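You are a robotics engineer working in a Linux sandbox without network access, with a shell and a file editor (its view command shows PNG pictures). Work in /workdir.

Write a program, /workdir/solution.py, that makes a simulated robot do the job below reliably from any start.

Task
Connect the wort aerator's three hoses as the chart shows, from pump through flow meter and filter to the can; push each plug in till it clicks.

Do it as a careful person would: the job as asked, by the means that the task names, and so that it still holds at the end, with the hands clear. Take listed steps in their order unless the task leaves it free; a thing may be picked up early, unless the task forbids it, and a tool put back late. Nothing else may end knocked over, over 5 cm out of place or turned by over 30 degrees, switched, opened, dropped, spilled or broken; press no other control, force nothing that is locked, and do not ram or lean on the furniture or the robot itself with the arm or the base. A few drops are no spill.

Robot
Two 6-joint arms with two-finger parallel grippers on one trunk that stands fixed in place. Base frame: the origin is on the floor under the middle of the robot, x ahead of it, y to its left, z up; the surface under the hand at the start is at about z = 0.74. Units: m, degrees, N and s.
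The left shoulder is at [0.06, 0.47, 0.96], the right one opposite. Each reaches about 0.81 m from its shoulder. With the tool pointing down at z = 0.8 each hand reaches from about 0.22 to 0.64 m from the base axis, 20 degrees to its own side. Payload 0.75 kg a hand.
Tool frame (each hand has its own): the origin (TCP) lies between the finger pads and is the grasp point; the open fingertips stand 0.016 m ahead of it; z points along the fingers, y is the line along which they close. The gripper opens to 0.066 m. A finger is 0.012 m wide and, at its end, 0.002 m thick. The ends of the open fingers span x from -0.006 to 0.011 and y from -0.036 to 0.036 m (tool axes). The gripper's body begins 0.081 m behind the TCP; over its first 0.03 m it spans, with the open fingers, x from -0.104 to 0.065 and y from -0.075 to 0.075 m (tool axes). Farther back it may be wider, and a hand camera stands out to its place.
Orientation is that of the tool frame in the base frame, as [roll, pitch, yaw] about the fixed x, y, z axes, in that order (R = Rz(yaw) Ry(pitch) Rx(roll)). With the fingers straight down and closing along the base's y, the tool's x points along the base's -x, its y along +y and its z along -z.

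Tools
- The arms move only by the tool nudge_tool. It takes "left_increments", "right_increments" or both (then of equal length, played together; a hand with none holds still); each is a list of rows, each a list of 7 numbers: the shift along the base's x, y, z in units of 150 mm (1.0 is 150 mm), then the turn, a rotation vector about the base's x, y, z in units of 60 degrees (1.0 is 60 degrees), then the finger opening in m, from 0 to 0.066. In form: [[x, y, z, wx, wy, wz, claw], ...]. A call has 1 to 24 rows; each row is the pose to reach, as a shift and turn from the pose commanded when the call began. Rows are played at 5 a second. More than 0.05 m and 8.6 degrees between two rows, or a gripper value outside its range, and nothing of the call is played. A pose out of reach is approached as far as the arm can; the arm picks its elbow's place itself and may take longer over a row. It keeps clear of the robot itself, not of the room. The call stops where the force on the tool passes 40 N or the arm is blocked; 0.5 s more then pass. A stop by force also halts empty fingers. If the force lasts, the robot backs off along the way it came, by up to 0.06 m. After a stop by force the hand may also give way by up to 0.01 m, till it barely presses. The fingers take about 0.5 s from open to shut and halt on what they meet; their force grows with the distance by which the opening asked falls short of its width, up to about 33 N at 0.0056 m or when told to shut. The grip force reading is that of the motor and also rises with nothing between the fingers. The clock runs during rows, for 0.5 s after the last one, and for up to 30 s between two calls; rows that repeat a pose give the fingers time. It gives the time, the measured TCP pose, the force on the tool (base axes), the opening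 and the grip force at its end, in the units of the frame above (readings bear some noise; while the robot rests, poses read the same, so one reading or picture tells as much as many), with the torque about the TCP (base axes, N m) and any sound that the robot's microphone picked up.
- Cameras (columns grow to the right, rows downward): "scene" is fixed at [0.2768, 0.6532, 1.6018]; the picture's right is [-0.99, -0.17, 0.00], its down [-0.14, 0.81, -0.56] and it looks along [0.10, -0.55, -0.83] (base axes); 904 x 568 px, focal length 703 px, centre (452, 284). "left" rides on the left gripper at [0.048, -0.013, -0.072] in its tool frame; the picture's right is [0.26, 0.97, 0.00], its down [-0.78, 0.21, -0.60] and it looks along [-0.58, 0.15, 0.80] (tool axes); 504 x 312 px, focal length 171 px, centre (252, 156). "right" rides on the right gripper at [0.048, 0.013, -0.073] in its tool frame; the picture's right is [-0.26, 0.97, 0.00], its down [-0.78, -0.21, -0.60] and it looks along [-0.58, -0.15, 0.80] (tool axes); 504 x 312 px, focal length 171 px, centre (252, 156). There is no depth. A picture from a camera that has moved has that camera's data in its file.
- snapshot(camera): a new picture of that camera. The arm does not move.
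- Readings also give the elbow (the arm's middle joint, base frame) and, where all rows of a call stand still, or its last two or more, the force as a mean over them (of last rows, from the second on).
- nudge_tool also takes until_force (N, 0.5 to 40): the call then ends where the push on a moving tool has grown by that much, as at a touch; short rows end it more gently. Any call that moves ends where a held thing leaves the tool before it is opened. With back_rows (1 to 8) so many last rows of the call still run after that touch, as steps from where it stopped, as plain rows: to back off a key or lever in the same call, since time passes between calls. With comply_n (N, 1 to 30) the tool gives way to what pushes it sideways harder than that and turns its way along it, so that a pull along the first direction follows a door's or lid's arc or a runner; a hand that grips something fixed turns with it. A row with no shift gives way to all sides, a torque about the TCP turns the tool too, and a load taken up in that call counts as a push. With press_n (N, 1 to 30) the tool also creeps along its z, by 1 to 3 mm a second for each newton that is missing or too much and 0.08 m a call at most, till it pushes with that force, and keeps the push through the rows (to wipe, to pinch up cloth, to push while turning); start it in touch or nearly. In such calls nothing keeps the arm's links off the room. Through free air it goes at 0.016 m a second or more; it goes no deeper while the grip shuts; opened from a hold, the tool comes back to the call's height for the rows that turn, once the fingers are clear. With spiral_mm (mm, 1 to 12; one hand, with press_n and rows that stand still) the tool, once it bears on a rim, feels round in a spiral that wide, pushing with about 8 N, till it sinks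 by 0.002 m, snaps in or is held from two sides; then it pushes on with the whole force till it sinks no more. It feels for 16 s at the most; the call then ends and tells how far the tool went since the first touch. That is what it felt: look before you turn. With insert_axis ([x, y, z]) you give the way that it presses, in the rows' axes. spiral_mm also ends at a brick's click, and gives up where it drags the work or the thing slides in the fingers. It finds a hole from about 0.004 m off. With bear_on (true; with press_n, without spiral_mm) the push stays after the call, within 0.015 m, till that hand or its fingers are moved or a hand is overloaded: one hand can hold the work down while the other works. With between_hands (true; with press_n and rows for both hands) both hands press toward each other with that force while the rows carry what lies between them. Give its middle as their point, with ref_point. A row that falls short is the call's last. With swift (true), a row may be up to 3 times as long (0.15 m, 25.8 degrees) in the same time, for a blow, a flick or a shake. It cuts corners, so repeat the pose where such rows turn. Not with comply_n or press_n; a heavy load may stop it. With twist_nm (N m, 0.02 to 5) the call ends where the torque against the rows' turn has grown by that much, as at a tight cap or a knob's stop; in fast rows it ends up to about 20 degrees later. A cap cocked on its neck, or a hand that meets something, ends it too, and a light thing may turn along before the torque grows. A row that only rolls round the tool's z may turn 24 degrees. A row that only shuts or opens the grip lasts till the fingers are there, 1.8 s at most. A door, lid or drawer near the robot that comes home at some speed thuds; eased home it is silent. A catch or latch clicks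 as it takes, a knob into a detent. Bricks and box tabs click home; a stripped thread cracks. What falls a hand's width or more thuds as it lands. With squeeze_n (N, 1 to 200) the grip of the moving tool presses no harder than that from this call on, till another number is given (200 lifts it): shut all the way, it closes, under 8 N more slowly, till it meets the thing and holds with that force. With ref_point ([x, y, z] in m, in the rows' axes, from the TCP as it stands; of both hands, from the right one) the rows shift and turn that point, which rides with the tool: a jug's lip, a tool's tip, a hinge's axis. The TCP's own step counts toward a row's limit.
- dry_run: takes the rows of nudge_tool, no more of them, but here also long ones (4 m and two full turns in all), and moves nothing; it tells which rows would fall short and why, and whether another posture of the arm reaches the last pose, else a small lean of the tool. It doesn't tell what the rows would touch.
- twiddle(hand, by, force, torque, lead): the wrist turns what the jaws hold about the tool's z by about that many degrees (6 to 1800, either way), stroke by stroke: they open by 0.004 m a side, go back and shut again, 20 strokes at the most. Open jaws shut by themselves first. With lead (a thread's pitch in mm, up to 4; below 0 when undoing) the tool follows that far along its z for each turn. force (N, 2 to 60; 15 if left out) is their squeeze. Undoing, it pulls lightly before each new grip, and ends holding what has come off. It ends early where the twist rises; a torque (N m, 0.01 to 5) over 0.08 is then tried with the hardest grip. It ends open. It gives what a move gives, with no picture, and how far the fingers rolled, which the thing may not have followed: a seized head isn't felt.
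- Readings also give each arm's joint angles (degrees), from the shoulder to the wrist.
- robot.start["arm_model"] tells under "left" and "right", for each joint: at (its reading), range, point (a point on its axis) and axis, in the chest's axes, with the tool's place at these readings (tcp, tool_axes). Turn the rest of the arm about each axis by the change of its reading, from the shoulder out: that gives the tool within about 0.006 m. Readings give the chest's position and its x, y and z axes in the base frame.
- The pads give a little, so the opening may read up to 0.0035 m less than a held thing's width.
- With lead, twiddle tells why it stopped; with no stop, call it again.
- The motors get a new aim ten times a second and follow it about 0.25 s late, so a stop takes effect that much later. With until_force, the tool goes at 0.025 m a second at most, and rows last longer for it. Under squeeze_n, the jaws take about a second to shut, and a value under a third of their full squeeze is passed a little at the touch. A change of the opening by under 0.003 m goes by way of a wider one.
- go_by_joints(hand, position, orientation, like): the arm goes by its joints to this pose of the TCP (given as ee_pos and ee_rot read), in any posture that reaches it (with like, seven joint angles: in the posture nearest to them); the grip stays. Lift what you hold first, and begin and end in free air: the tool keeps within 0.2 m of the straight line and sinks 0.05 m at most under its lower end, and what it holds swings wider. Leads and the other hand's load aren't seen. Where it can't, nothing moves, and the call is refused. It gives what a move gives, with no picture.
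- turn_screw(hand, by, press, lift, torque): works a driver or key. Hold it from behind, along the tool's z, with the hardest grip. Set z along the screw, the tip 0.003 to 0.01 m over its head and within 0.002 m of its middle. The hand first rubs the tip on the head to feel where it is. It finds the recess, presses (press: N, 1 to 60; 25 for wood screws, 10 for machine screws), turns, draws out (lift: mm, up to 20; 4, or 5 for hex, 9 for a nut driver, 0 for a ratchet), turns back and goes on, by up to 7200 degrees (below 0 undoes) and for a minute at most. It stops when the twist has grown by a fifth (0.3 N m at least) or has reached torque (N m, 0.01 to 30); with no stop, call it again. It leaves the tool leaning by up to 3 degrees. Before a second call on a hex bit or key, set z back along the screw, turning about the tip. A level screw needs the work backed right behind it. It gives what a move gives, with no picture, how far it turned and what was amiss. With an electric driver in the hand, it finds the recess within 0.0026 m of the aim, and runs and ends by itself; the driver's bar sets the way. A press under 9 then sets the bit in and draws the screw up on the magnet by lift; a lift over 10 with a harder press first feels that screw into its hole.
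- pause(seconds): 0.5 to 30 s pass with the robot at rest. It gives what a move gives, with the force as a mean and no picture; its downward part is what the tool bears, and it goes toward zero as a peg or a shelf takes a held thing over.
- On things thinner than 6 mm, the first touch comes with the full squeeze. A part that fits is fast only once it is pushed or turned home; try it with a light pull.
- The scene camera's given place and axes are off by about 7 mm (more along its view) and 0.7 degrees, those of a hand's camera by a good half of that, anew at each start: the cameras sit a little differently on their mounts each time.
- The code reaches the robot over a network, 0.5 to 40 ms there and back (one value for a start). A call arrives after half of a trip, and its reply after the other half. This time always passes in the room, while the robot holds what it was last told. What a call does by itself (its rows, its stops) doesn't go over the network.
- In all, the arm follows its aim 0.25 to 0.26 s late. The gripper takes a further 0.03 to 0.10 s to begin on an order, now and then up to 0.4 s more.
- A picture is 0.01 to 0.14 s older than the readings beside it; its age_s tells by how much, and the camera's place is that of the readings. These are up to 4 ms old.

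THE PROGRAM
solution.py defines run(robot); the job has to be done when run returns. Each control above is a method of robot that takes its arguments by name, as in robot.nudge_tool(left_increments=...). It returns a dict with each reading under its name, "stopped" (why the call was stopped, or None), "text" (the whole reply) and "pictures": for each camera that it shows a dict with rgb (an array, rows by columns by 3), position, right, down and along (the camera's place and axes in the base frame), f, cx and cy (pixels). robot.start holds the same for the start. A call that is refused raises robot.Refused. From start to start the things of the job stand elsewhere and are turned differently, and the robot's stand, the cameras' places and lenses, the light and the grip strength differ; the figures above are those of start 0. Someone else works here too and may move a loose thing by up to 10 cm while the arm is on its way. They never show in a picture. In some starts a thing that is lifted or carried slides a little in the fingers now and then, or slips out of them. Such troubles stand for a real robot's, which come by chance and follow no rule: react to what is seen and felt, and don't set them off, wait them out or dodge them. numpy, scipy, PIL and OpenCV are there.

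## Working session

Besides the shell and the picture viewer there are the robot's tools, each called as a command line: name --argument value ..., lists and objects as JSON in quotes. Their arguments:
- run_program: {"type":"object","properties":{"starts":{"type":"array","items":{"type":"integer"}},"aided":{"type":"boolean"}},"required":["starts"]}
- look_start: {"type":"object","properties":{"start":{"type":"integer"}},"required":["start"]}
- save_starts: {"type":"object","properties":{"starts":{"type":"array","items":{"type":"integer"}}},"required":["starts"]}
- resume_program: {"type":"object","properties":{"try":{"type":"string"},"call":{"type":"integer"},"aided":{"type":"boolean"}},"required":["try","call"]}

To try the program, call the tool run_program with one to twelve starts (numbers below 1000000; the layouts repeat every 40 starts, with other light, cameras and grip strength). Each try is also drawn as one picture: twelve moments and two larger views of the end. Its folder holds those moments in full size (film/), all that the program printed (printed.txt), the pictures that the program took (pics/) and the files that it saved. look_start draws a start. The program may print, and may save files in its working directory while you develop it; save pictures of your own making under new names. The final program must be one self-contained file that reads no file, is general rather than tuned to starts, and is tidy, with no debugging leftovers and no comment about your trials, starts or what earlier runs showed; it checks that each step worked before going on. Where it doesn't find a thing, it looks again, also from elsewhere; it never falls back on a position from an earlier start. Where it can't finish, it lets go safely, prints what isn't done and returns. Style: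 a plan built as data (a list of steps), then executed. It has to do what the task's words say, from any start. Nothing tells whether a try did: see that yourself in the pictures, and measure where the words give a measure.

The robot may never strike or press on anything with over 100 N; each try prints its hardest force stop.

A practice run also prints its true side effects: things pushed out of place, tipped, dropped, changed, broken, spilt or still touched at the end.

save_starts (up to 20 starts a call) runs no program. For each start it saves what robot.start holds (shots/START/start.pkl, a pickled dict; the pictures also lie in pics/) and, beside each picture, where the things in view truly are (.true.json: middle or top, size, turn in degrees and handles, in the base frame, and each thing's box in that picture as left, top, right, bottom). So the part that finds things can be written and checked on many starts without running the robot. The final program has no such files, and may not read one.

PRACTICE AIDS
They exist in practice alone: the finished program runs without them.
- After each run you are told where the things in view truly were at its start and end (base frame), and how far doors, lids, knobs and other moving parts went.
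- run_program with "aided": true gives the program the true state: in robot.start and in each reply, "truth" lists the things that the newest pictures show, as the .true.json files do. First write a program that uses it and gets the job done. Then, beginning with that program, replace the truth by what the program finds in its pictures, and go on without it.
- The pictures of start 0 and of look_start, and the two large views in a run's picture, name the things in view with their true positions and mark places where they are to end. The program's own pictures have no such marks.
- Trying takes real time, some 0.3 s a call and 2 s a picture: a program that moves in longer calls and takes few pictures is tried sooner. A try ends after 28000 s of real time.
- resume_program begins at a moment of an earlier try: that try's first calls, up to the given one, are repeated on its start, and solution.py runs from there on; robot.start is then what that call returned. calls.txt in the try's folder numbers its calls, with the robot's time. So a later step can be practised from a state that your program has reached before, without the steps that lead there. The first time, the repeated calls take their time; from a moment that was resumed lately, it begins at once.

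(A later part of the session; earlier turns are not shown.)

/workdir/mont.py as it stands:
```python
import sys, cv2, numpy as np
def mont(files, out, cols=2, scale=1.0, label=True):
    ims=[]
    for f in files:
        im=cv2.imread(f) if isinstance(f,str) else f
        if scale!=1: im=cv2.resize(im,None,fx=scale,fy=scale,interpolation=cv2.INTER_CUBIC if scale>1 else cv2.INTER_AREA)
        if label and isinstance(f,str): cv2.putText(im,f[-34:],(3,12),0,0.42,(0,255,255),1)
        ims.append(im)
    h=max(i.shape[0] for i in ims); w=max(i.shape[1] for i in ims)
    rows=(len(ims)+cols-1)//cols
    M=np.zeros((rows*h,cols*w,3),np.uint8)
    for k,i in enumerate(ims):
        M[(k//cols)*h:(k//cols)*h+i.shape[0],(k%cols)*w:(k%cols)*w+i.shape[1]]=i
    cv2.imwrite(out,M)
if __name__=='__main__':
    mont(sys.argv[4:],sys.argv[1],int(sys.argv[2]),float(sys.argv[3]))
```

View /workdir/view/a.png

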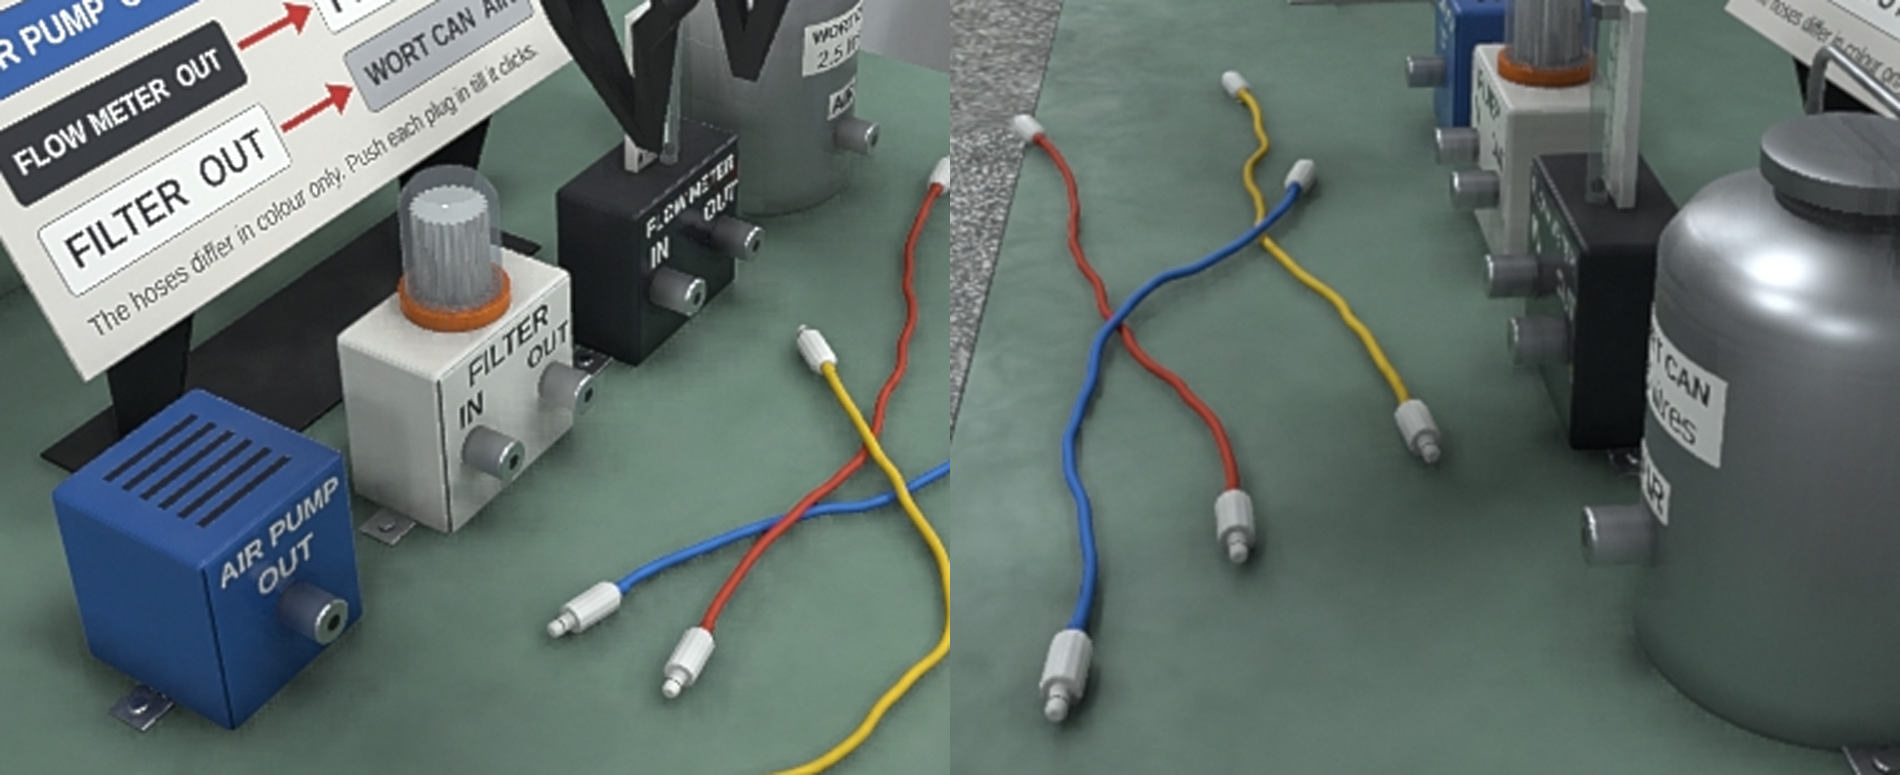

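```bash
cd /workdir; cat > base.py <<'EOF'
import numpy as np, cv2, pickle, json, time
from scipy.spatial.transform import Rotation as Rot
np.set_printoptions(precision=4, suppress=True, linewidth=160)
def tool(yaw, tilt):
    """yaw: heading of the plug (deg), tilt: lean forward"""
    R0 = np.array([[-1,0,0],[0,1,0],[0,0,-1.]])
    return Rot.from_euler('z',yaw,degrees=True).as_matrix() @ Rot.from_euler('y',-tilt,degrees=True).as_matrix() @ R0
class Bot:
    def __init__(s, robot):
        s.r=robot; s.last=robot.start; s.n=0
        s.grip={h:s.last[h+'_grip_width'] for h in('left','right')}
        for h in s.grip: s.grip[h]=0.066 if s.grip[h]>0.03 else 0.0
        s.cmd={h:s.pose(h) for h in ('left','right')}
        s.log=[]
    def pose(s,h):
        return np.array(s.last[h+'_ee_pos']), Rot.from_euler('xyz',s.last[h+'_ee_rot'],degrees=True).as_matrix()
    def rows(s,h,p,R,step=0.03,ang=7,n=None,hold=0):
        p0,R0=s.cmd[h]
        d=np.array(p)-p0; w=Rot.from_matrix(R@R0.T).as_rotvec(degrees=True)
        n=n or max(1,int(np.ceil(max(np.linalg.norm(d)/step,np.linalg.norm(w)/ang))))
        return [list(d*min(k,n)/n/0.15)+list(w*min(k,n)/n/60)+[s.grip[h]] for k in range(1,n+1+hold)]
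    def move(s,h,p,R=None,step=0.03,ang=7,hold=0,**kw):
        R=s.cmd[h][1] if R is None else R
        rows=s.rows(h,p,R,step,ang,hold=hold)
        if len(rows)>24:
            p0,R0=s.cmd[h]
            w=Rot.from_matrix(R@R0.T).as_rotvec()
            s.move(h,(p0+np.array(p))/2,Rot.from_rotvec(w/2).as_matrix()@R0,step,ang,**kw)
            return s.move(h,p,R,step,ang,hold,**kw)
        s.last=s.r.nudge_tool(**{h+'_increments':rows},**kw)
        s.cmd[h]=(np.array(p,float),R)
        pm,Rm=s.pose(h)
        print(f"t={s.last['time']} {h} cmd",np.array(p),'err mm',(pm-p)*1000,'deg',Rot.from_matrix(Rm@R.T).as_rotvec(degrees=True).round(1),'F',s.last[h+'_contact_force'],'q',s.last[h+'_joint angles'],'w',s.last[h+'_grip_width'],s.last['stopped'],list(s.last.get('pictures',{})))
        return s.last
    def snap(s,c,tag=''):
        r=s.r.snapshot(camera=c)
        s.log.append(dict(tag=tag,cam=c,pic=r['pictures'][c],truth=r.get('truth'),read={k:v for k,v in s.last.items() if k not in('pictures','arm_model')}))
        return r
    def save(s):
        pickle.dump(s.log,open('log.pkl','wb'))
EOF
cat base.py > solution.py; cat >> solution.py <<'EOF'
def run(robot):
    b=Bot(robot)
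    print(dir(robot))
    import os; print(os.getcwd())
    print(robot.start.get('truth'))
    r=b.move('left',[0.36,0.2,1.0],tool(0,0))
    print(r['text']); print(r.keys())
    r=b.snap('left'); print(r['text'], r.keys())
    b.move('right',[0.36,-0.15,1.0],tool(0,0))
    b.snap('right')
    d=robot.dry_run(left_increments=b.rows('left',[0.45,0.2,0.82],tool(0,30),n=4)); print(d)
    b.move('left',[0.42,0.2,0.86],tool(0,30)); b.snap('left')
    b.move('left',[0.46,0.2,0.81],tool(0,30)); b.snap('left')
    b.move('left',[0.46,0.1,0.81],tool(0,30)); b.snap('left'); b.snap('scene')
    b.move('left',[0.46,0.05,0.81],tool(0,30)); b.snap('left')
    b.move('left',[0.36,0.3,0.95],tool(0,0))
    b.move('right',[0.42,-0.1,0.86],tool(0,30)); b.snap('right')
    b.move('right',[0.46,-0.1,0.81],tool(0,30)); b.snap('right')
    b.move('right',[0.46,-0.2,0.81],tool(0,30)); b.snap('right'); b.snap('scene')
    b.save()
EOF
```

```text
(no output)
```

run_program --starts '[0]' --aided true

```text
start 0: the program ran to its end; ended at 15 s after 22 calls; force stops 0; side effects: none; picture: runs/002_start0/film.png
truly, at the start (base frame, m): yellow hose middle [0.369, 0.141, 0.744]; hose plug middle [0.38, 0.403, 0.748], turned 179.0 degrees; hose plug middle [0.381, -0.12, 0.748], turned 1.0 degrees; red hose middle [0.287, 0.09, 0.744]; hose plug middle [0.312, 0.35, 0.748], turned 176.0 degrees; hose plug middle [0.284, -0.172, 0.748], turned -2.0 degrees; blue hose middle [0.428, 0.067, 0.744]; hose plug middle [0.405, 0.328, 0.748], turned -173.0 degrees; hose plug middle [0.473, -0.19, 0.748], turned 8.0 degrees
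truly, at the end (base frame, m): yellow hose middle [0.369, 0.141, 0.744]; hose plug middle [0.38, 0.403, 0.748], turned 179.0 degrees; hose plug middle [0.381, -0.12, 0.748], turned 1.0 degrees; red hose middle [0.287, 0.09, 0.744]; hose plug middle [0.312, 0.35, 0.748], turned 176.0 degrees; hose plug middle [0.284, -0.172, 0.748], turned -2.0 degrees; blue hose middle [0.428, 0.067, 0.744]; hose plug middle [0.405, 0.328, 0.748], turned -173.0 degrees; hose plug middle [0.473, -0.19, 0.748], turned 8.0 degrees; hose chart middle [0.705, 0.074, 0.898], turned -98.0 degrees
56]}, {'name': 'hose plug', 'centre': [0.381, -0.12, 0.748], 'size': [0.016, 0.016, 0.043], 'yaw': 1.0, 'tilt': 90, 'foot_top_z': [0.74, 0.756]}, {'name': 'red hose', 'centre': [0.287, 0.09, 0.744], 'corners': [[0.311, 0.325, 0.748], [0.286, -0.147, 0.748], [0.286, -0.147, 0.748], [0.311, 0.325, 0.748]], 'top_z': 0.748}, {'name': 'hose plug', 'centre': [0.312, 0.35, 0.748], 'size': [0.016, 0.016, 0.043], 'yaw': 176.0, 'tilt': 90, 'foot_top_z': [0.74, 0.756]}, {'name': 'hose plug', 'centre': [0.284, -0.172, 0.748], 'size': [0.016, 0.016, 0.043], 'yaw': -2.0, 'tilt': 90, 'foot_top_z': [0.74, 0.756]}, {'name': 'blue hose', 'centre': [0.428, 0.067, 0.744], 'corners': [[0.408, 0.303, 0.748], [0.408, 0.303, 0.748], [0.47, -0.165, 0.748], [0.47, -0.165, 0.748]], 'top_z': 0.748}, {'name': 'hose plug', 'centre': [0.405, 0.328, 0.748], 'size': [0.016, 0.016, 0.043], 'yaw': -173.0, 'tilt': 90, 'foot_top_z': [0.74, 0.756]}, {'name': 'hose plug', 'centre': [0.473, -0.19, 0.748], 'size': [0.016, 0.016, 0.043], 'yaw': 8.0, 'tilt': 90, 'foot_top_z': [0.74, 0.756]}, {'name': 'hose chart', 'centre': [0.705, 0.074, 0.898], 'size': [0.42, 0.113, 0.316], 'yaw': -98.0, 'tilt': 0, 'foot_top_z': [0.74, 1.056]}], 'pictures':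 {}}
t=4.7 left cmd [0.42 0.2  0.86] err mm [-1.4  0.7  4.8] deg [-0.7 -0.2  0.3] F [1.3, -1.2, 2.8] q [46.0, 16.5, 0.0, 113.6, -39.5, 34.1, 76.6] w 0.0662 None []
t=5.8 left cmd [0.46 0.2  0.81] err mm [-6.7  4.8  1. ] deg [ 0.2  0.1 -0.2] F [-5.1, 4.0, 2.1] q [42.1, 26.8, 0.0, 109.4, -45.0, 28.1, 79.1] w 0.0662 None []
t=7.1 left cmd [0.46 0.1  0.81] err mm [-5.3  4.1 -3.3] deg [ 0.1 -0.2 -0.4] F [-6.2, 6.9, 2.2] q [51.1, 37.7, 0.0, 89.6, -38.0, 39.1, 77.8] w 0.0662 None []
t=8.2 left cmd [0.46 0.05 0.81] err mm [-6.8  4.2 -3.8] deg [ 0.2 -0.1 -0.5] F [-5.2, 7.8, 1.5] q [54.8, 44.1, 0.0, 77.0, -34.7, 45.9, 76.0] w 0.0662 None []
t=10.9 left cmd [0.36 0.3  0.95] err mm [ 1.1  0.7 -0.6] deg [-0.3 -0.   0.1] F [7.0, -4.2, -0.6] q [29.2, 1.2, 0.0, 110.2, 0.3, 68.5, 29.2] w 0.0662 None []
t=12.6 right cmd [ 0.42 -0.1   0.86] err mm [-0.2 -3.1  2.7] deg [0.6 0.3 0.1] F [0.1, 1.1, 3.0] q [54.5, 28.3, 0.0, 93.9, -34.5, 44.5, 76.6] w 0.0661 None []
t=13.8 right cmd [ 0.46 -0.1   0.81] err mm [-3.8 -5.6 -0.5] deg [0.1 0.6 0. ] F [-4.3, -5.7, 2.1] q [50.7, 37.4, 0.0, 89.1, -36.4, 39.6, 76.2] w 0.0661 None []
t=15.1 right cmd [ 0.46 -0.2   0.81] err mm [-1.6 -4.3 -9.2] deg [-0.3  1.1  0.1] F [6.3, 5.7, -4.3] q [41.4, 28.9, 0.0, 107.8, -43.4, 27.9, 77.3] w 0.0661 None []
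```

```bash
cd /workdir; ls -R runs/002_start0 | head -70; cut -c1-700 runs/002_start0/printed.txt | head -70; cat runs/002_start0/calls.txt | cut -c1-200
```

```text
runs/002_start0:
calls.txt
film
film.png
log.pkl
pics
printed.txt
solution.py

runs/002_start0/film:
00_0s.png
01_0s.png
02_6s.png
03_6s.png
04_7s.png
05_7s.png
06_13s.png
07_13s.png
08_15s.png
09_15s.png
10_15s.png
11_15s.png

runs/002_start0/pics:
000_left.json
000_left.png
000_right.json
000_right.png
000_scene.json
000_scene.png
002_left.json
002_left.png
004_right.json
004_right.png
007_left.json
007_left.png
010_left.json
010_left.png
012_left.json
012_left.png
013_scene.json
013_scene.png
015_left.json
015_left.png
019_right.json
019_right.png
021_right.json
021_right.png
023_right.json
023_right.png
024_scene.json
024_scene.png
['Refused', '__class__', '__delattr__', '__dict__', '__dir__', '__doc__', '__eq__', '__firstlineno__', '__format__', '__ge__', '__getattr__', '__getattribute__', '__getstate__', '__gt__', '__hash__', '__init__', '__init_subclass__', '__le__', '__lt__', '__module__', '__ne__', '__new__', '__reduce__', '__reduce_ex__', '__repr__', '__setattr__', '__sizeof__', '__static_attributes__', '__str__', '__subclasshook__', '__weakref__', '_answer', '_n', 'start']
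/workdir/runs/002_start0
[{'name': 'yellow hose', 'centre': [0.369, 0.141, 0.744], 'corners': [[0.38, 0.377, 0.748], [0.38, 0.377, 0.748], [0.381, -0.095, 0.748], [0.381, -0.095, 0.748]], 'top_z': 0.748}, {'name': 'hose plug', 'centre': [0.38, 0.403, 0.748], 'size': [0.016, 0.016, 0.043], 'yaw': 179.0, 'tilt': 90, 'foot_top_z': [0.74, 0.756]}, {'name': 'hose plug', 'centre': [0.381, -0.12, 0.748], 'size': [0.016, 0.016, 0.043], 'yaw': 1.0, 'tilt': 90, 'foot_top_z': [0.74, 0.756]}, {'name': 'red hose', 'centre': [0.287, 0.09, 0.744], 'corners': [[0.311, 0.325, 0.748], [0.286, -0.147, 0.748], [0.286, -0.147, 0.748], [0.311, 0.325, 0.748]], 'top_z': 0.748}, {'name': 'hose plug', 'centre': [0.312, 0.35, 0.748], 'size': 
t=1.6 left cmd [0.36 0.2  1.  ] err mm [-2.6  1.8  5. ] deg [-0.5 -0.6 -0. ] F [1.7, -1.2, 3.5] q [42.1, 8.1, 0.0, 90.3, 0.0, 80.8, 42.0] w 0.0662 None []
time: 1.6
left_ee_pos: [0.3574, 0.2018, 1.005]
left_ee_rot: [-179.5, 0.6, -180.0]
left_contact_force: [1.7, -1.2, 3.5]
left_wrist_torque: [0.17, 0.03, 0.01]
left_grip_width: 0.0662
left_grip_force: 0.0
left_joint angles: [42.1, 8.1, 0.0, 90.3, 0.0, 80.8, 42.0]
left_elbow: [0.1337, 0.3993, 1.2486]
right_ee_pos: [0.2737, -0.0904, 1.0588]
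right_ee_rot: [-179.4, -0.4, -179.7]
right_contact_force: [-0.4, -0.2, 0.1]
right_wrist_torque: [0.04, -0.13, -0.02]
right_grip_width: 0.0661
right_grip_force: 0.1
right_joint angles: [60.6, 15.9, 0.0, 69.1, 0.1, 95.8, 60.2]
right_elbow: [0.1275, -0.3499, 1.2331]
left joints allow a turn about the tool's z of: [210.0, -130.0]
chest position: [-0.0, -0.0, 0.9601]
chest axes: [[1.0, 0.0, 0.0], [0.0, 1.0, 0.0], [0.0, 0.0, 1.0]]
dict_keys(['stopped', 'text', 'time', 'left_ee_pos', 'left_ee_rot', 'left_contact_force', 'left_wrist_torque', 'left_grip_width', 'left_grip_force', 'left_joint angles', 'left_elbow', 'right_ee_pos', 'right_ee_rot', 'right_contact_force', 'right_wrist_torque', 'right_grip_width', 'right_grip_force', 'right_joint angles', 'right_elbow', "left joints allow a turn about the tool's z of", 'chest position', 'chest axes', 'truth', 'pictures'])
taken dict_keys(['stopped', 'text', 'taken', 'truth', 'pictures'])
t=2.9 right cmd [ 0.36 -0.15  1.  ] err mm [1.3 0.  2.1] deg [ 0.3 -0.2 -0.3] F [1.4, 2.3, 2.9] q [46.7, 16.0, 0.0, 79.8, 0.1, 83.9, 46.9] w 0.0661 None []
{'stopped': None, 'text': 'every row is in reach', 'every row is in reach': '', 'truth': [{'name': 'yellow hose', 'centre': [0.369, 0.141, 0.744], 'corners': [[0.38, 0.377, 0.748], [0.38, 0.377, 0.748], [0.381, -0.095, 0.748], [0.381, -0.095, 0.748]], 'top_z': 0.748}, {'name': 'hose plug', 'centre': [0.38, 0.403, 0.748], 'size': [0.016, 0.016, 0.043], 'yaw': 179.0, 'tilt': 90, 'foot_top_z': [0.74, 0.756]}, {'name': 'hose plug', 'centre': [0.381, -0.12, 0.748], 'size': [0.016, 0.016, 0.043], 'yaw': 1.0, 'tilt': 90, 'foot_top_z': [0.74, 0.756]}, {'name': 'red hose', 'centre': [0.287, 0.09, 0.744], 'corners': [[0.311, 0.325, 0.748], [0.286, -0.147, 0.748], [0.286, -0.147, 0.748], [0.311, 0.325,
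t=4.7 left cmd [0.42 0.2  0.86] err mm [-1.4  0.7  4.8] deg [-0.7 -0.2  0.3] F [1.3, -1.2, 2.8] q [46.0, 16.5, 0.0, 113.6, -39.5, 34.1, 76.6] w 0.0662 None []
t=5.8 left cmd [0.46 0.2  0.81] err mm [-6.7  4.8  1. ] deg [ 0.2  0.1 -0.2] F [-5.1, 4.0, 2.1] q [42.1, 26.8, 0.0, 109.4, -45.0, 28.1, 79.1] w 0.0662 None []
t=7.1 left cmd [0.46 0.1  0.81] err mm [-5.3  4.1 -3.3] deg [ 0.1 -0.2 -0.4] F [-6.2, 6.9, 2.2] q [51.1, 37.7, 0.0, 89.6, -38.0, 39.1, 77.8] w 0.0662 None []
t=8.2 left cmd [0.46 0.05 0.81] err mm [-6.8  4.2 -3.8] deg [ 0.2 -0.1 -0.5] F [-5.2, 7.8, 1.5] q [54.8, 44.1, 0.0, 77.0, -34.7, 45.9, 76.0] w 0.0662 None []
t=10.9 left cmd [0.36 0.3  0.95] err mm [ 1.1  0.7 -0.6] deg [-0.3 -0.   0.1] F [7.0, -4.2, -0.6] q [29.2, 1.2, 0.0, 110.2, 0.3, 68.5, 29.2] w 0.0662 None []
t=12.6 right cmd [ 0.42 -0.1   0.86] err mm [-0.2 -3.1  2.7] deg [0.6 0.3 0.1] F [0.1, 1.1, 3.0] q [54.5, 28.3, 0.0, 93.9, -34.5, 44.5, 76.6] w 0.0661 None []
t=13.8 right cmd [ 0.46 -0.1   0.81] err mm [-3.8 -5.6 -0.5] deg [0.1 0.6 0. ] F [-4.3, -5.7, 2.1] q [50.7, 37.4, 0.0, 89.1, -36.4, 39.6, 76.2] w 0.0661 None []
t=15.1 right cmd [ 0.46 -0.2   0.81] err mm [-1.6 -4.3 -9.2] deg [-0.3  1.1  0.1] F [6.3, 5.7, -4.3] q [41.4, 28.9, 0.0, 107.8, -43.4, 27.9, 77.3] w 0.0661 None []
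1 1.6 s nudge_tool
2 1.6 s snapshot
3 2.9 s nudge_tool
4 2.9 s snapshot
5 3.0 s dry_run
6 4.7 s nudge_tool
7 4.7 s snapshot
8 5.8 s nudge_tool
9 5.8 s snapshot
10 7.1 s nudge_tool
11 7.1 s snapshot
12 7.2 s snapshot
13 8.2 s nudge_tool
14 8.2 s snapshot
15 10.9 s nudge_tool
16 12.6 s nudge_tool
17 12.6 s snapshot
18 13.8 s nudge_tool
19 13.8 s snapshot
20 15.1 s nudge_tool
21 15.1 s snapshot
22 15.1 s snapshot
```

```bash
cd /workdir; python3 mont.py view/a.png 2 1.8 runs/002_start0/pics/{002_left,004_right,007_left,010_left,012_left,015_left,021_right,023_right}.png
```

```text
(no output)
```

View /workdir/view/a.png

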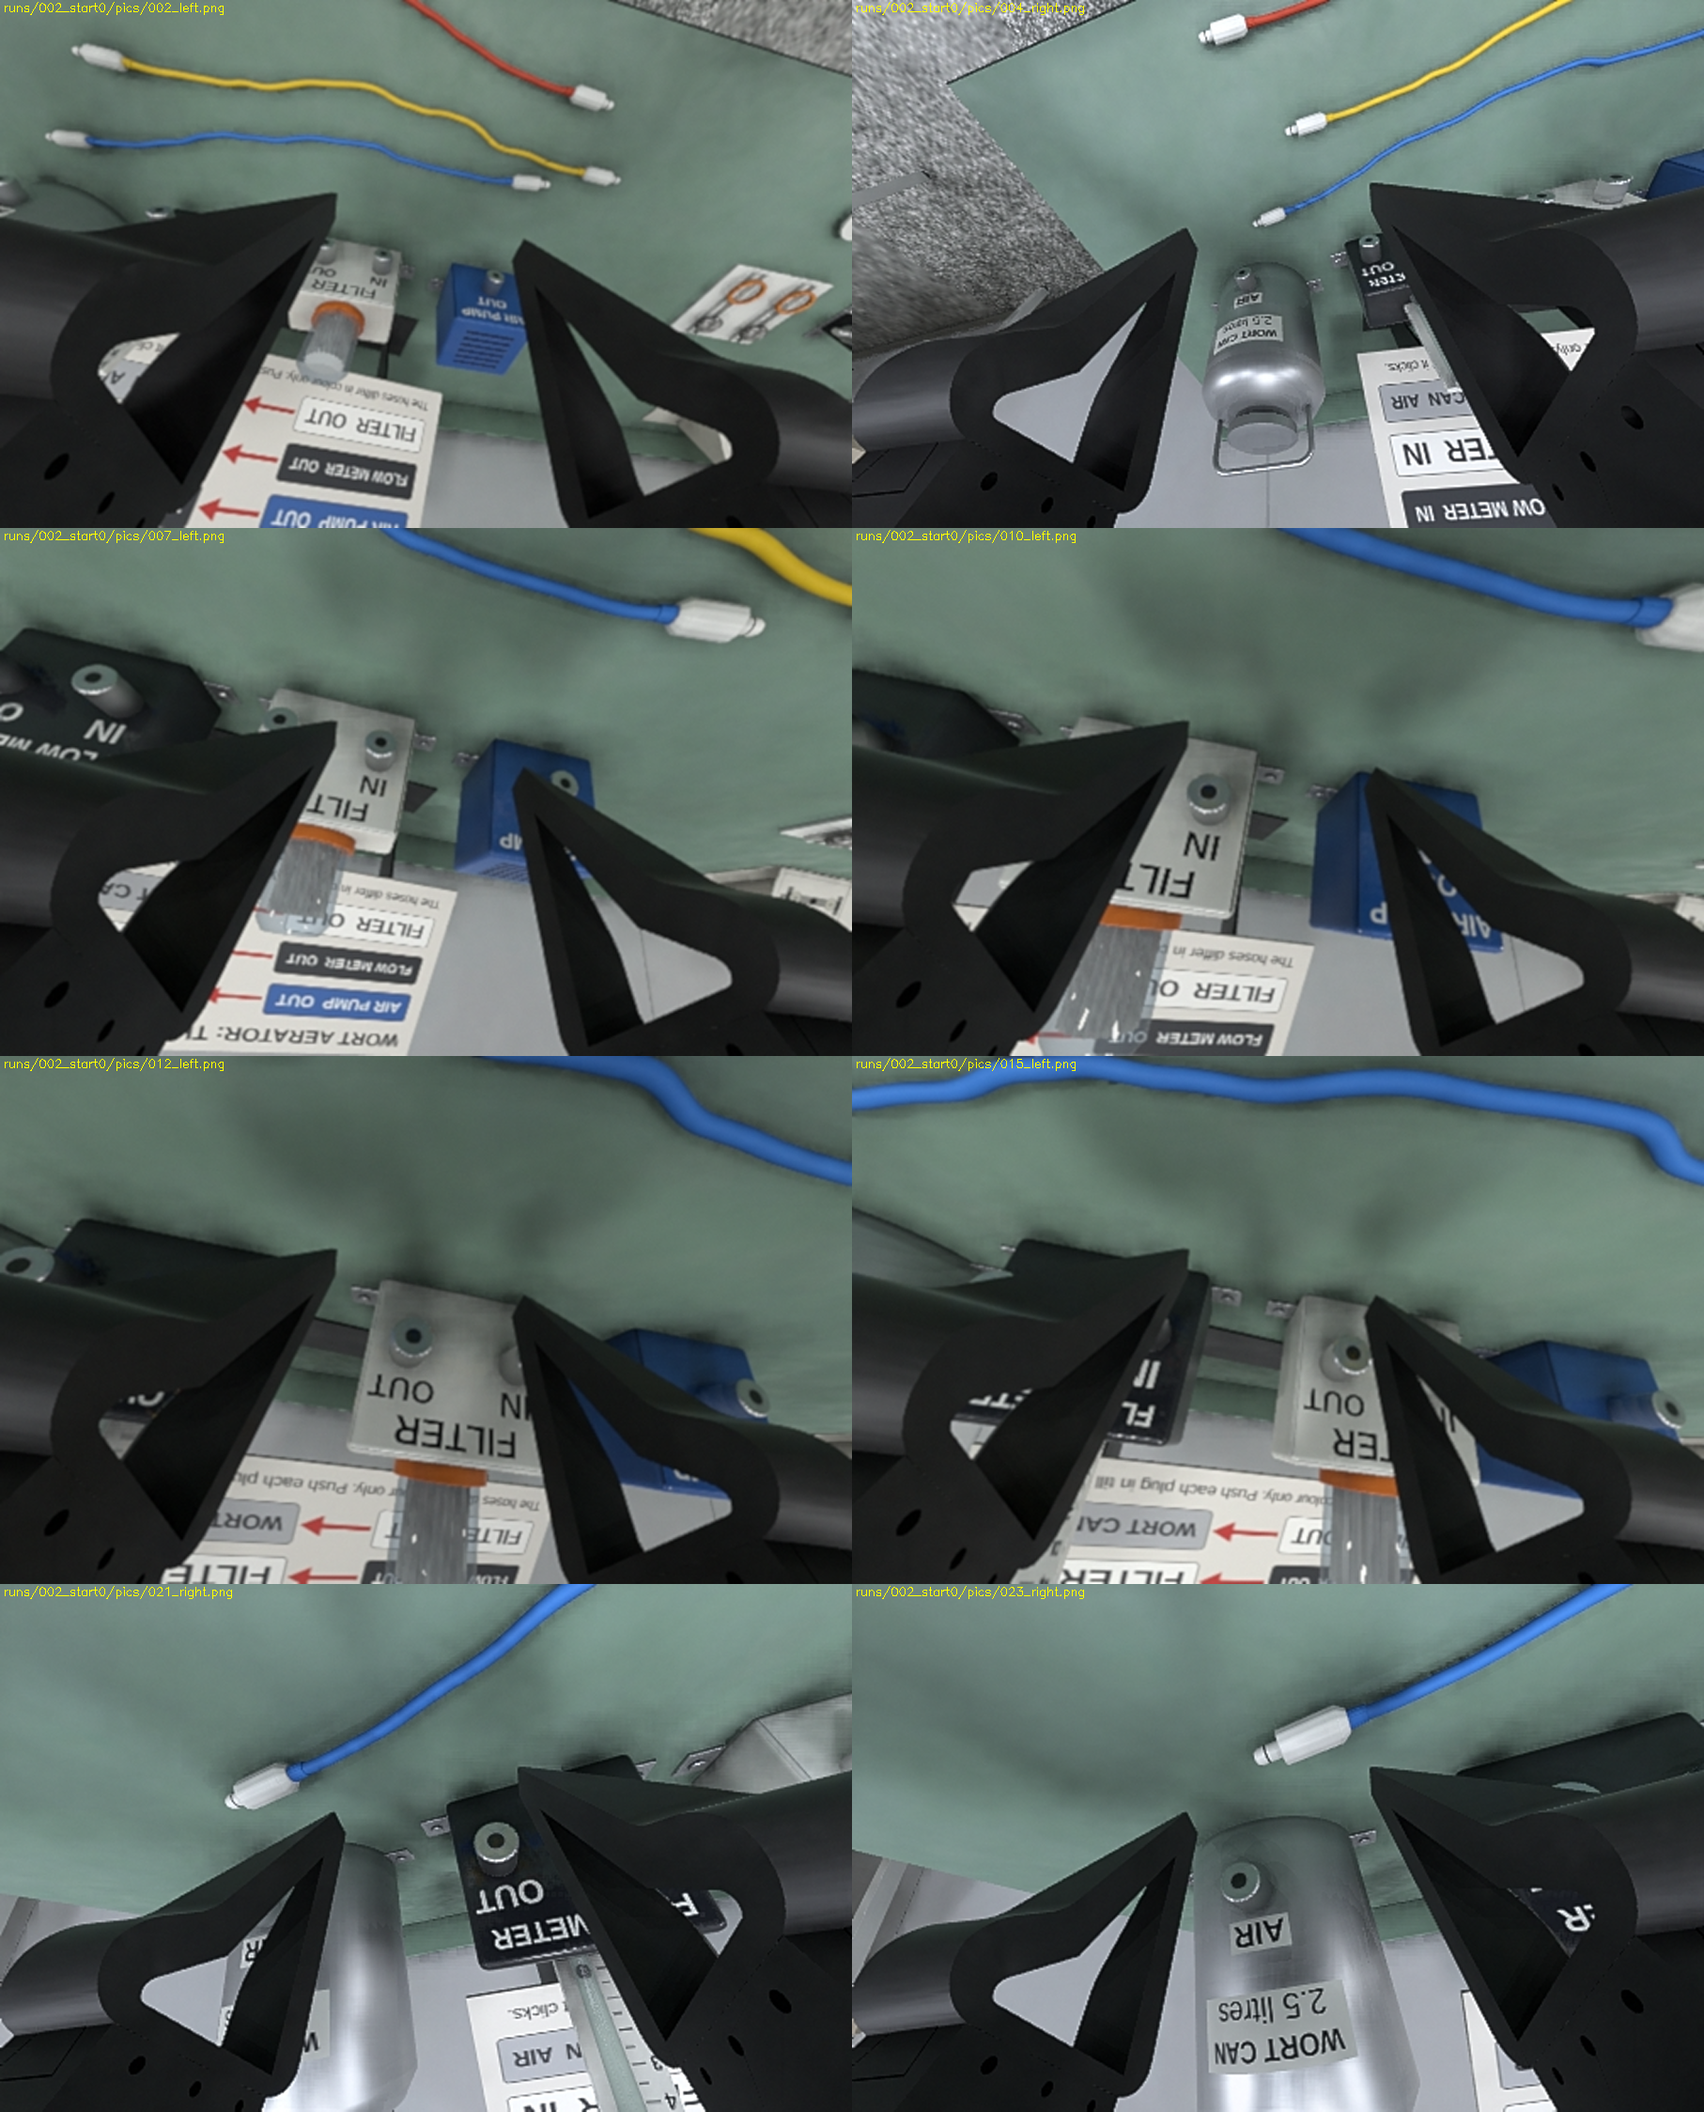

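View /workdir/runs/002_start0/pics/013_scene.png

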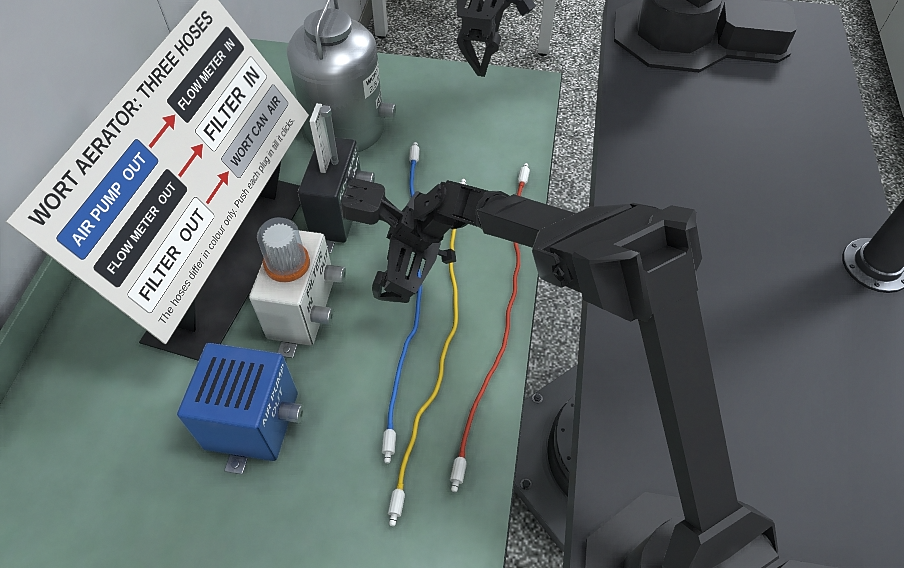

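```bash
cd /workdir; cat > geo.py <<'EOF'
import numpy as np, cv2, pickle, json
from scipy.spatial.transform import Rotation as Rot
np.set_printoptions(precision=4, suppress=True, linewidth=160)
def camR(p): return np.array([p['right'],p['down'],p['along']]).T
def proj(p,X):
    c=(np.array(X)-p['position'])@camR(p)
    return np.stack([p['cx']+p['f']*c[...,0]/c[...,2],p['cy']+p['f']*c[...,1]/c[...,2]],-1)
def ray(p,uv):
    d=camR(p)@np.array([(uv[0]-p['cx'])/p['f'],(uv[1]-p['cy'])/p['f'],1]); return d/np.linalg.norm(d)
def onz(p,uv,z):
    d=ray(p,uv); return p['position']+d*(z-p['position'][2])/d[2]
def tri(obs):
    A=np.zeros((3,3));b=np.zeros(3)
    for p,uv in obs:
        d=ray(p,uv);M=np.eye(3)-np.outer(d,d);A+=M;b+=M@p['position']
    X=np.linalg.solve(A,b)
    return X,[ (proj(p,X)-uv).round(1) for p,uv in obs]
EOF
python3 - <<'EOF'
from geo import *
from mont import mont
L=pickle.load(open('runs/002_start0/log.pkl','rb'))
T=[t for t in json.load(open('shots/0/pics/000_scene.true.json'))['things'] if 'plug' in t['name']]
ims=[]
for e in L:
    p=e['pic']
    if e['cam']=='scene': continue
    im=cv2.resize(p['rgb'][...,::-1],None,fx=2,fy=2,interpolation=cv2.INTER_CUBIC)
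    for t in T:
        uv=proj(p,t['centre'])*2
        cv2.circle(im,tuple(int(x) for x in uv),3,(255,0,255),-1)
    ims.append(im)
mont([ims[i] for i in (0,1,2,8)],'view/a.png',2,0.9)
k=504/868
P={i:e['pic'] for i,e in enumerate(L)}
print([(i,e['cam']) for i,e in enumerate(L)])
f=lambda x,y:np.array([(x%868)*k,(y%537.75)*k])
print('filter IN',tri([(P[0],f(391,264)),(P[2],f(387,757)),(P[3],f(1231,806))]))
print('filter OUT',tri([(P[2],f(286,733)),(P[4],f(421,1361)),(P[6],f(1379,1377))]))
print('pump',tri([(P[0],f(505,282)),(P[2],f(575,797)),(P[4],f(769,1423)),(P[6],f(1702,1434))]))
print('meter IN',tri([(P[0],f(160,215)),(P[2],f(95,692)),(P[4],f(17,1289))]))
print('meter OUT',tri([(P[1],f(1394,246)),(P[8],f(505,1874))]))
print('can',tri([(P[1],f(1267,279)),(P[9],f(1262,1916))]))
for uv in [(300,412),(331,314),(343,272),(364,212),(374,178),(392,110)]:
    print(onz(P[5],uv,0.785))
EOF
```

```text
[(0, 'left'), (1, 'right'), (2, 'left'), (3, 'left'), (4, 'left'), (5, 'scene'), (6, 'left'), (7, 'right'), (8, 'right'), (9, 'right'), (10, 'scene')]
filter IN (array([0.5235, 0.1829, 0.7903]), [array([-3.1, -1.1]), array([2.2, 0.5]), array([4.1, 1.7])])
filter OUT (array([0.5235, 0.1109, 0.7894]), [array([ 0.1, -1.3]), array([ 1.3, -0. ]), array([-1.4,  1.5])])
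pump (array([0.5158, 0.3307, 0.7879]), [array([-1.4, -0.5]), array([ 4. , -0.1]), array([0.2, 0. ]), array([-3.7,  1. ])])
meter IN (array([ 0.5253, -0.0459,  0.7927]), [array([9.5, 2.9]), array([-48.2, -12.9]), array([42.2,  8.2])])
meter OUT (array([ 0.5144, -0.0811,  0.7896]), [array([ 0.2, -0. ]), array([-0.4,  0. ])])
can (array([ 0.5218, -0.2388,  0.7888]), [array([-0.5,  0. ]), array([ 1.2, -0.3])])
[0.5258 0.3295 0.785 ]
[0.526  0.1834 0.785 ]
[0.5278 0.1126 0.785 ]
[ 0.5251 -0.0004  0.785 ]
[ 0.5263 -0.0703  0.785 ]
[ 0.5323 -0.2263  0.785 ]
```

View /workdir/view/a.png

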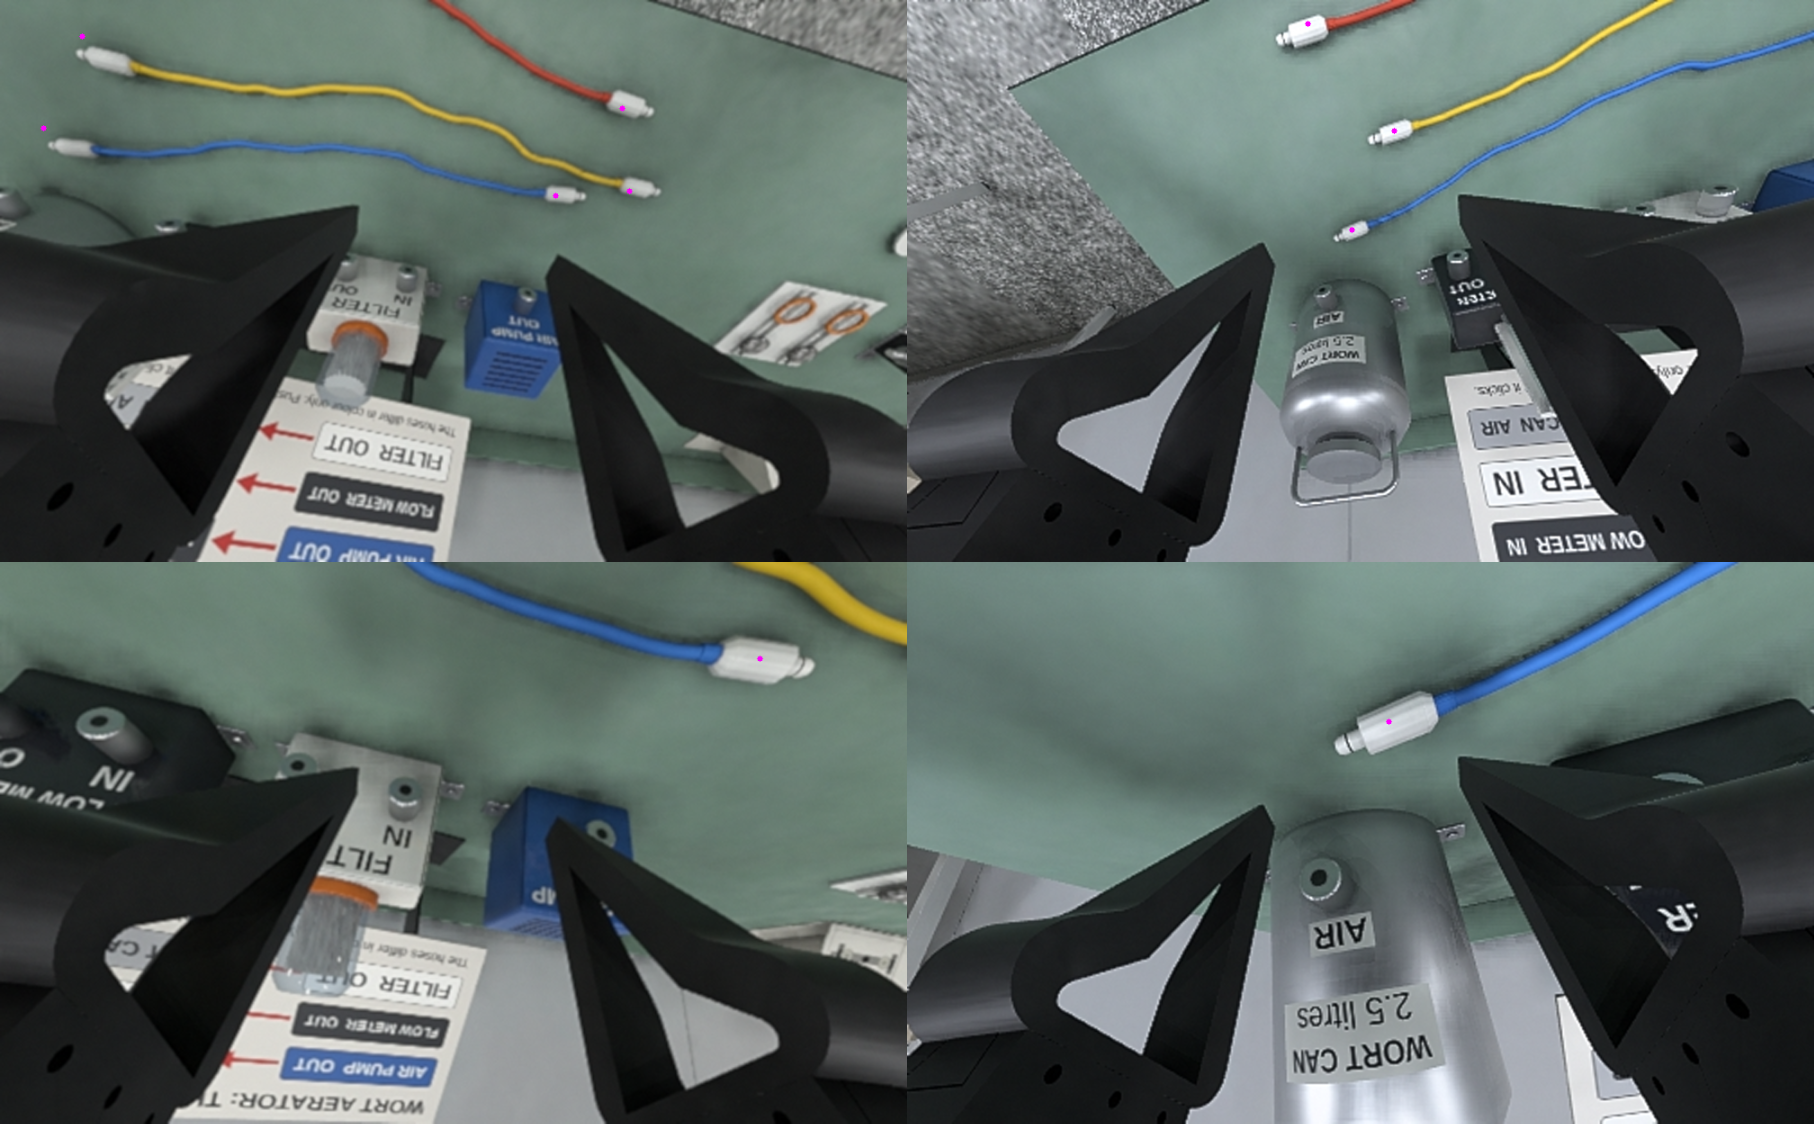

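```bash
cd /workdir; cat > kin.py <<'EOF'
import numpy as np, pickle
from scipy.spatial.transform import Rotation as Rot
from scipy.optimize import least_squares
class Kin:
    def __init__(s,m,chest=(0,0,0.96)):
        s.idx=[0,1,3,4,5,6]
        s.at=np.radians(np.array(m['at']))[s.idx]; s.rng=np.radians(np.array(m['range']))[s.idx]
        s.pt=np.array(m['point'])[s.idx]+chest; ax=np.array(m['axis'])[s.idx]; s.ax=ax/np.linalg.norm(ax,axis=1)[:,None]
        s.tcp=np.array(m['tcp'])+chest; s.R=Rot.from_matrix(np.array(m['tool_axes']).T).as_matrix()
    def fk(s,q):
        p=s.tcp.copy();R=s.R.copy()
        for i in range(5,-1,-1):
            Q=Rot.from_rotvec(s.ax[i]*(q[i]-s.at[i])).as_matrix()
            p=s.pt[i]+Q@(p-s.pt[i]);R=Q@R
        return p,R
    def ik(s,p,R,q0):
        def f(q):
            a,b=s.fk(q); return np.r_[a-p,0.2*Rot.from_matrix(b@R.T).as_rotvec()]
        r=least_squares(f,q0); return r.x,np.linalg.norm(r.fun)
EOF
python3 - <<'EOF'
from kin import *
from base import tool
d=pickle.load(open('shots/0/start.pkl','rb'))
K=Kin(d['arm_model']['left'])
def path(p,yaw,tilt,flip=False):
    q=K.at.copy()
    for a in np.linspace(0,1,8):
        R=tool(yaw*a+(180*a*flip),(tilt if not flip else -tilt)*a)
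        q,e=K.ik(K.tcp+(np.array(p)-K.tcp)*a,R,q)
    return np.degrees(q).round(0),round(e,4)
for tilt in (25,35,45):
    print('tilt',tilt)
    for p,y in [((0.5,0.33,0.8),0),((0.62,0.45,0.8),0),((0.45,0.45,0.8),0),((0.62,0.05,0.8),0),((0.62,-0.1,0.8),0),((0.4,0.33,0.76),90),((0.25,0.5,0.76),90),((0.25,0.2,0.76),90),((0.58,0.1,0.76),90),((0.58,0.4,0.76),90),((0.45,0.0,0.76),90),((0.4,0.33,0.76),140),((0.4,0.33,0.76),180),((0.4,0.2,0.76),-90)]:
        print('  ',p,y,*path(p,y,tilt))
EOF
```

```text
tilt 25
   (0.5, 0.33, 0.8) 0 [ 21.  25. 113. -27.  20.  45.] 0.0
   (0.62, 0.45, 0.8) 0 [ 2. 39. 88. -2. 29.  4.] 0.0
   (0.45, 0.45, 0.8) 0 [  4.  16. 130. -11.   9.  14.] 0.0
   (0.62, 0.05, 0.8) 0 [ 41.  77.  11. -17.  69.  44.] 0.0211
   (0.62, -0.1, 0.8) 0 [ 49.  79.  11. -20.  55.  52.] 0.1015
   (0.4, 0.33, 0.76) 90 [ 33.  34. 107. -25.  56. 141.] 0.0
   (0.25, 0.5, 0.76) 90 [ 16.  15. 153. -53.  30. 157.] 0.0
   (0.25, 0.2, 0.76) 90 [ 62.  34. 108. -13.  61. 160.] 0.0
   (0.58, 0.1, 0.76) 90 [ 41.  80.  11. -19.  93. 129.] 0.0605
   (0.58, 0.4, 0.76) 90 [ 17.  55.  64. -25.  71. 117.] 0.0
   (0.45, 0.0, 0.76) 90 [ 55.  80.  11. -15.  99. 143.] 0.0519
   (0.4, 0.33, 0.76) 140 [ 26.  40.  96.  -6.  69. 169.] 0.0
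   (0.4, 0.33, 0.76) 180 [ 18.  39.  96.   8.  69. 194.] 0.0
   (0.4, 0.2, 0.76) -90 [ 29.  32. 112.  45.  32. -99.] 0.0
tilt 35
   (0.5, 0.33, 0.8) 0 [ 23.  25. 120. -78.  13.  97.] 0.0
   (0.62, 0.45, 0.8) 0 [ 3. 36. 96. -7. 13.  9.] 0.0
   (0.45, 0.45, 0.8) 0 [  4.  16. 137.  16.  -8. -13.] 0.0
   (0.62, 0.05, 0.8) 0 [ 43.  79.  11. -26.  65.  49.] 0.0047
   (0.62, -0.1, 0.8) 0 [ 51.  80.  11. -29.  52.  57.] 0.0889
   (0.4, 0.33, 0.76) 90 [ 37.  39. 102. -30.  65. 146.] 0.0
   (0.25, 0.5, 0.76) 90 [ 24.  21. 150. -56.  39. 167.] 0.0
   (0.25, 0.2, 0.76) 90 [ 64.  39. 101. -15.  73. 163.] 0.0
   (0.58, 0.1, 0.76) 90 [ 43.  81.  11. -27.  96. 129.] 0.076
   (0.58, 0.4, 0.76) 90 [ 20.  59.  59. -34.  77. 122.] 0.0
   (0.45, 0.0, 0.76) 90 [ 57.  80.  11. -21. 103. 142.] 0.0712
   (0.4, 0.33, 0.76) 140 [ 27.  46.  87.  -8.  82. 170.] 0.0
   (0.4, 0.33, 0.76) 180 [ 17.  46.  87.  10.  81. 193.] 0.0
   (0.4, 0.2, 0.76) -90 [  25.   33.  115.   66.   35. -122.] 0.0
tilt 45
   (0.5, 0.33, 0.8) 0 [  25.   26.  125. -126.   22.  146.] 0.0
   (0.62, 0.45, 0.8) 0 [  3.  36. 104.  25.  -5. -23.] 0.0
   (0.45, 0.45, 0.8) 0 [   5.   19.  142. -173.   26.  177.] 0.0
   (0.62, 0.05, 0.8) 0 [ 45.  69.  35. -41.  49.  65.] 0.0
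   (0.62, -0.1, 0.8) 0 [ 52.  82.  11. -39.  48.  64.] 0.0784
   (0.4, 0.33, 0.76) 90 [ 40.  44.  97. -34.  75. 150.] 0.0
   (0.25, 0.5, 0.76) 90 [ 30.  27. 147. -55.  48. 173.] 0.0
   (0.25, 0.2, 0.76) 90 [ 65.  46.  93. -17.  84. 164.] 0.0
   (0.58, 0.1, 0.76) 90 [ 45.  82.  11. -34.  99. 128.] 0.0912
   (0.58, 0.4, 0.76) 90 [ 22.  64.  54. -41.  85. 124.] 0.0
   (0.45, 0.0, 0.76) 90 [ 58.  82.  11. -27. 107. 140.] 0.0902
   (0.4, 0.33, 0.76) 140 [ 27.  53.  77.  -9.  94. 170.] 0.0
   (0.4, 0.33, 0.76) 180 [ 16.  52.  78.  11.  93. 192.] 0.0
   (0.4, 0.2, 0.76) -90 [  21.   36.  116.   81.   42. -140.] 0.0
```

```bash
cd /workdir; cat >> base.py <<'EOF'
def plugs(truth): return [t for t in truth if 'plug' in t['name']]
def settle(b,h,p,R=None,n=3,tol=0.001):
    p=np.array(p,float)
    for i in range(n):
        pm,Rm=b.pose(h)
        if np.linalg.norm(pm-p)<tol: break
        b.move(h,b.cmd[h][0]+(p-pm),R)
EOF
cat base.py > solution.py; cat >> solution.py <<'EOF'
def run(robot):
    b=Bot(robot)
    h='left'
    P=np.array([0.405,0.328,0.748]); yaw=97; u=np.array([np.cos(np.radians(yaw)),np.sin(np.radians(yaw)),0])
    R=tool(yaw,30)
    G=P-0.005*u+[0,0,0.002]-R@np.array([0.003,0,0.009])
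    b.grip[h]=0.04
    b.move(h,G+[0,0,0.08],R); b.snap(h)
    b.move(h,G+[0,0,0.03],R); settle(b,h,G+[0,0,0.03]); b.snap(h)
    b.move(h,b.cmd[h][0]-[0,0,0.03],R,step=0.01); settle(b,h,G); b.snap(h); b.snap('scene')
    b.grip[h]=0
    b.move(h,b.cmd[h][0],hold=3); b.snap(h)
    b.move(h,b.cmd[h][0]+[0,0,0.06]); b.snap(h); b.snap('scene'); print(plugs(b.log[-1]['truth']))
    R=tool(0,30)
    b.move(h,[0.43,0.33,0.82],R); b.snap(h); b.snap('scene'); print(plugs(b.log[-1]['truth']))
    b.move(h,[0.46,0.33,0.80],R); b.snap(h)
    b.move(h,[0.475,0.33,0.80],R); b.snap(h); b.snap('scene'); print(plugs(b.log[-1]['truth']))
    b.move(h,[0.46,0.35,0.83],R); b.snap(h)
    b.save()
EOF
```

```text
(no output)
```

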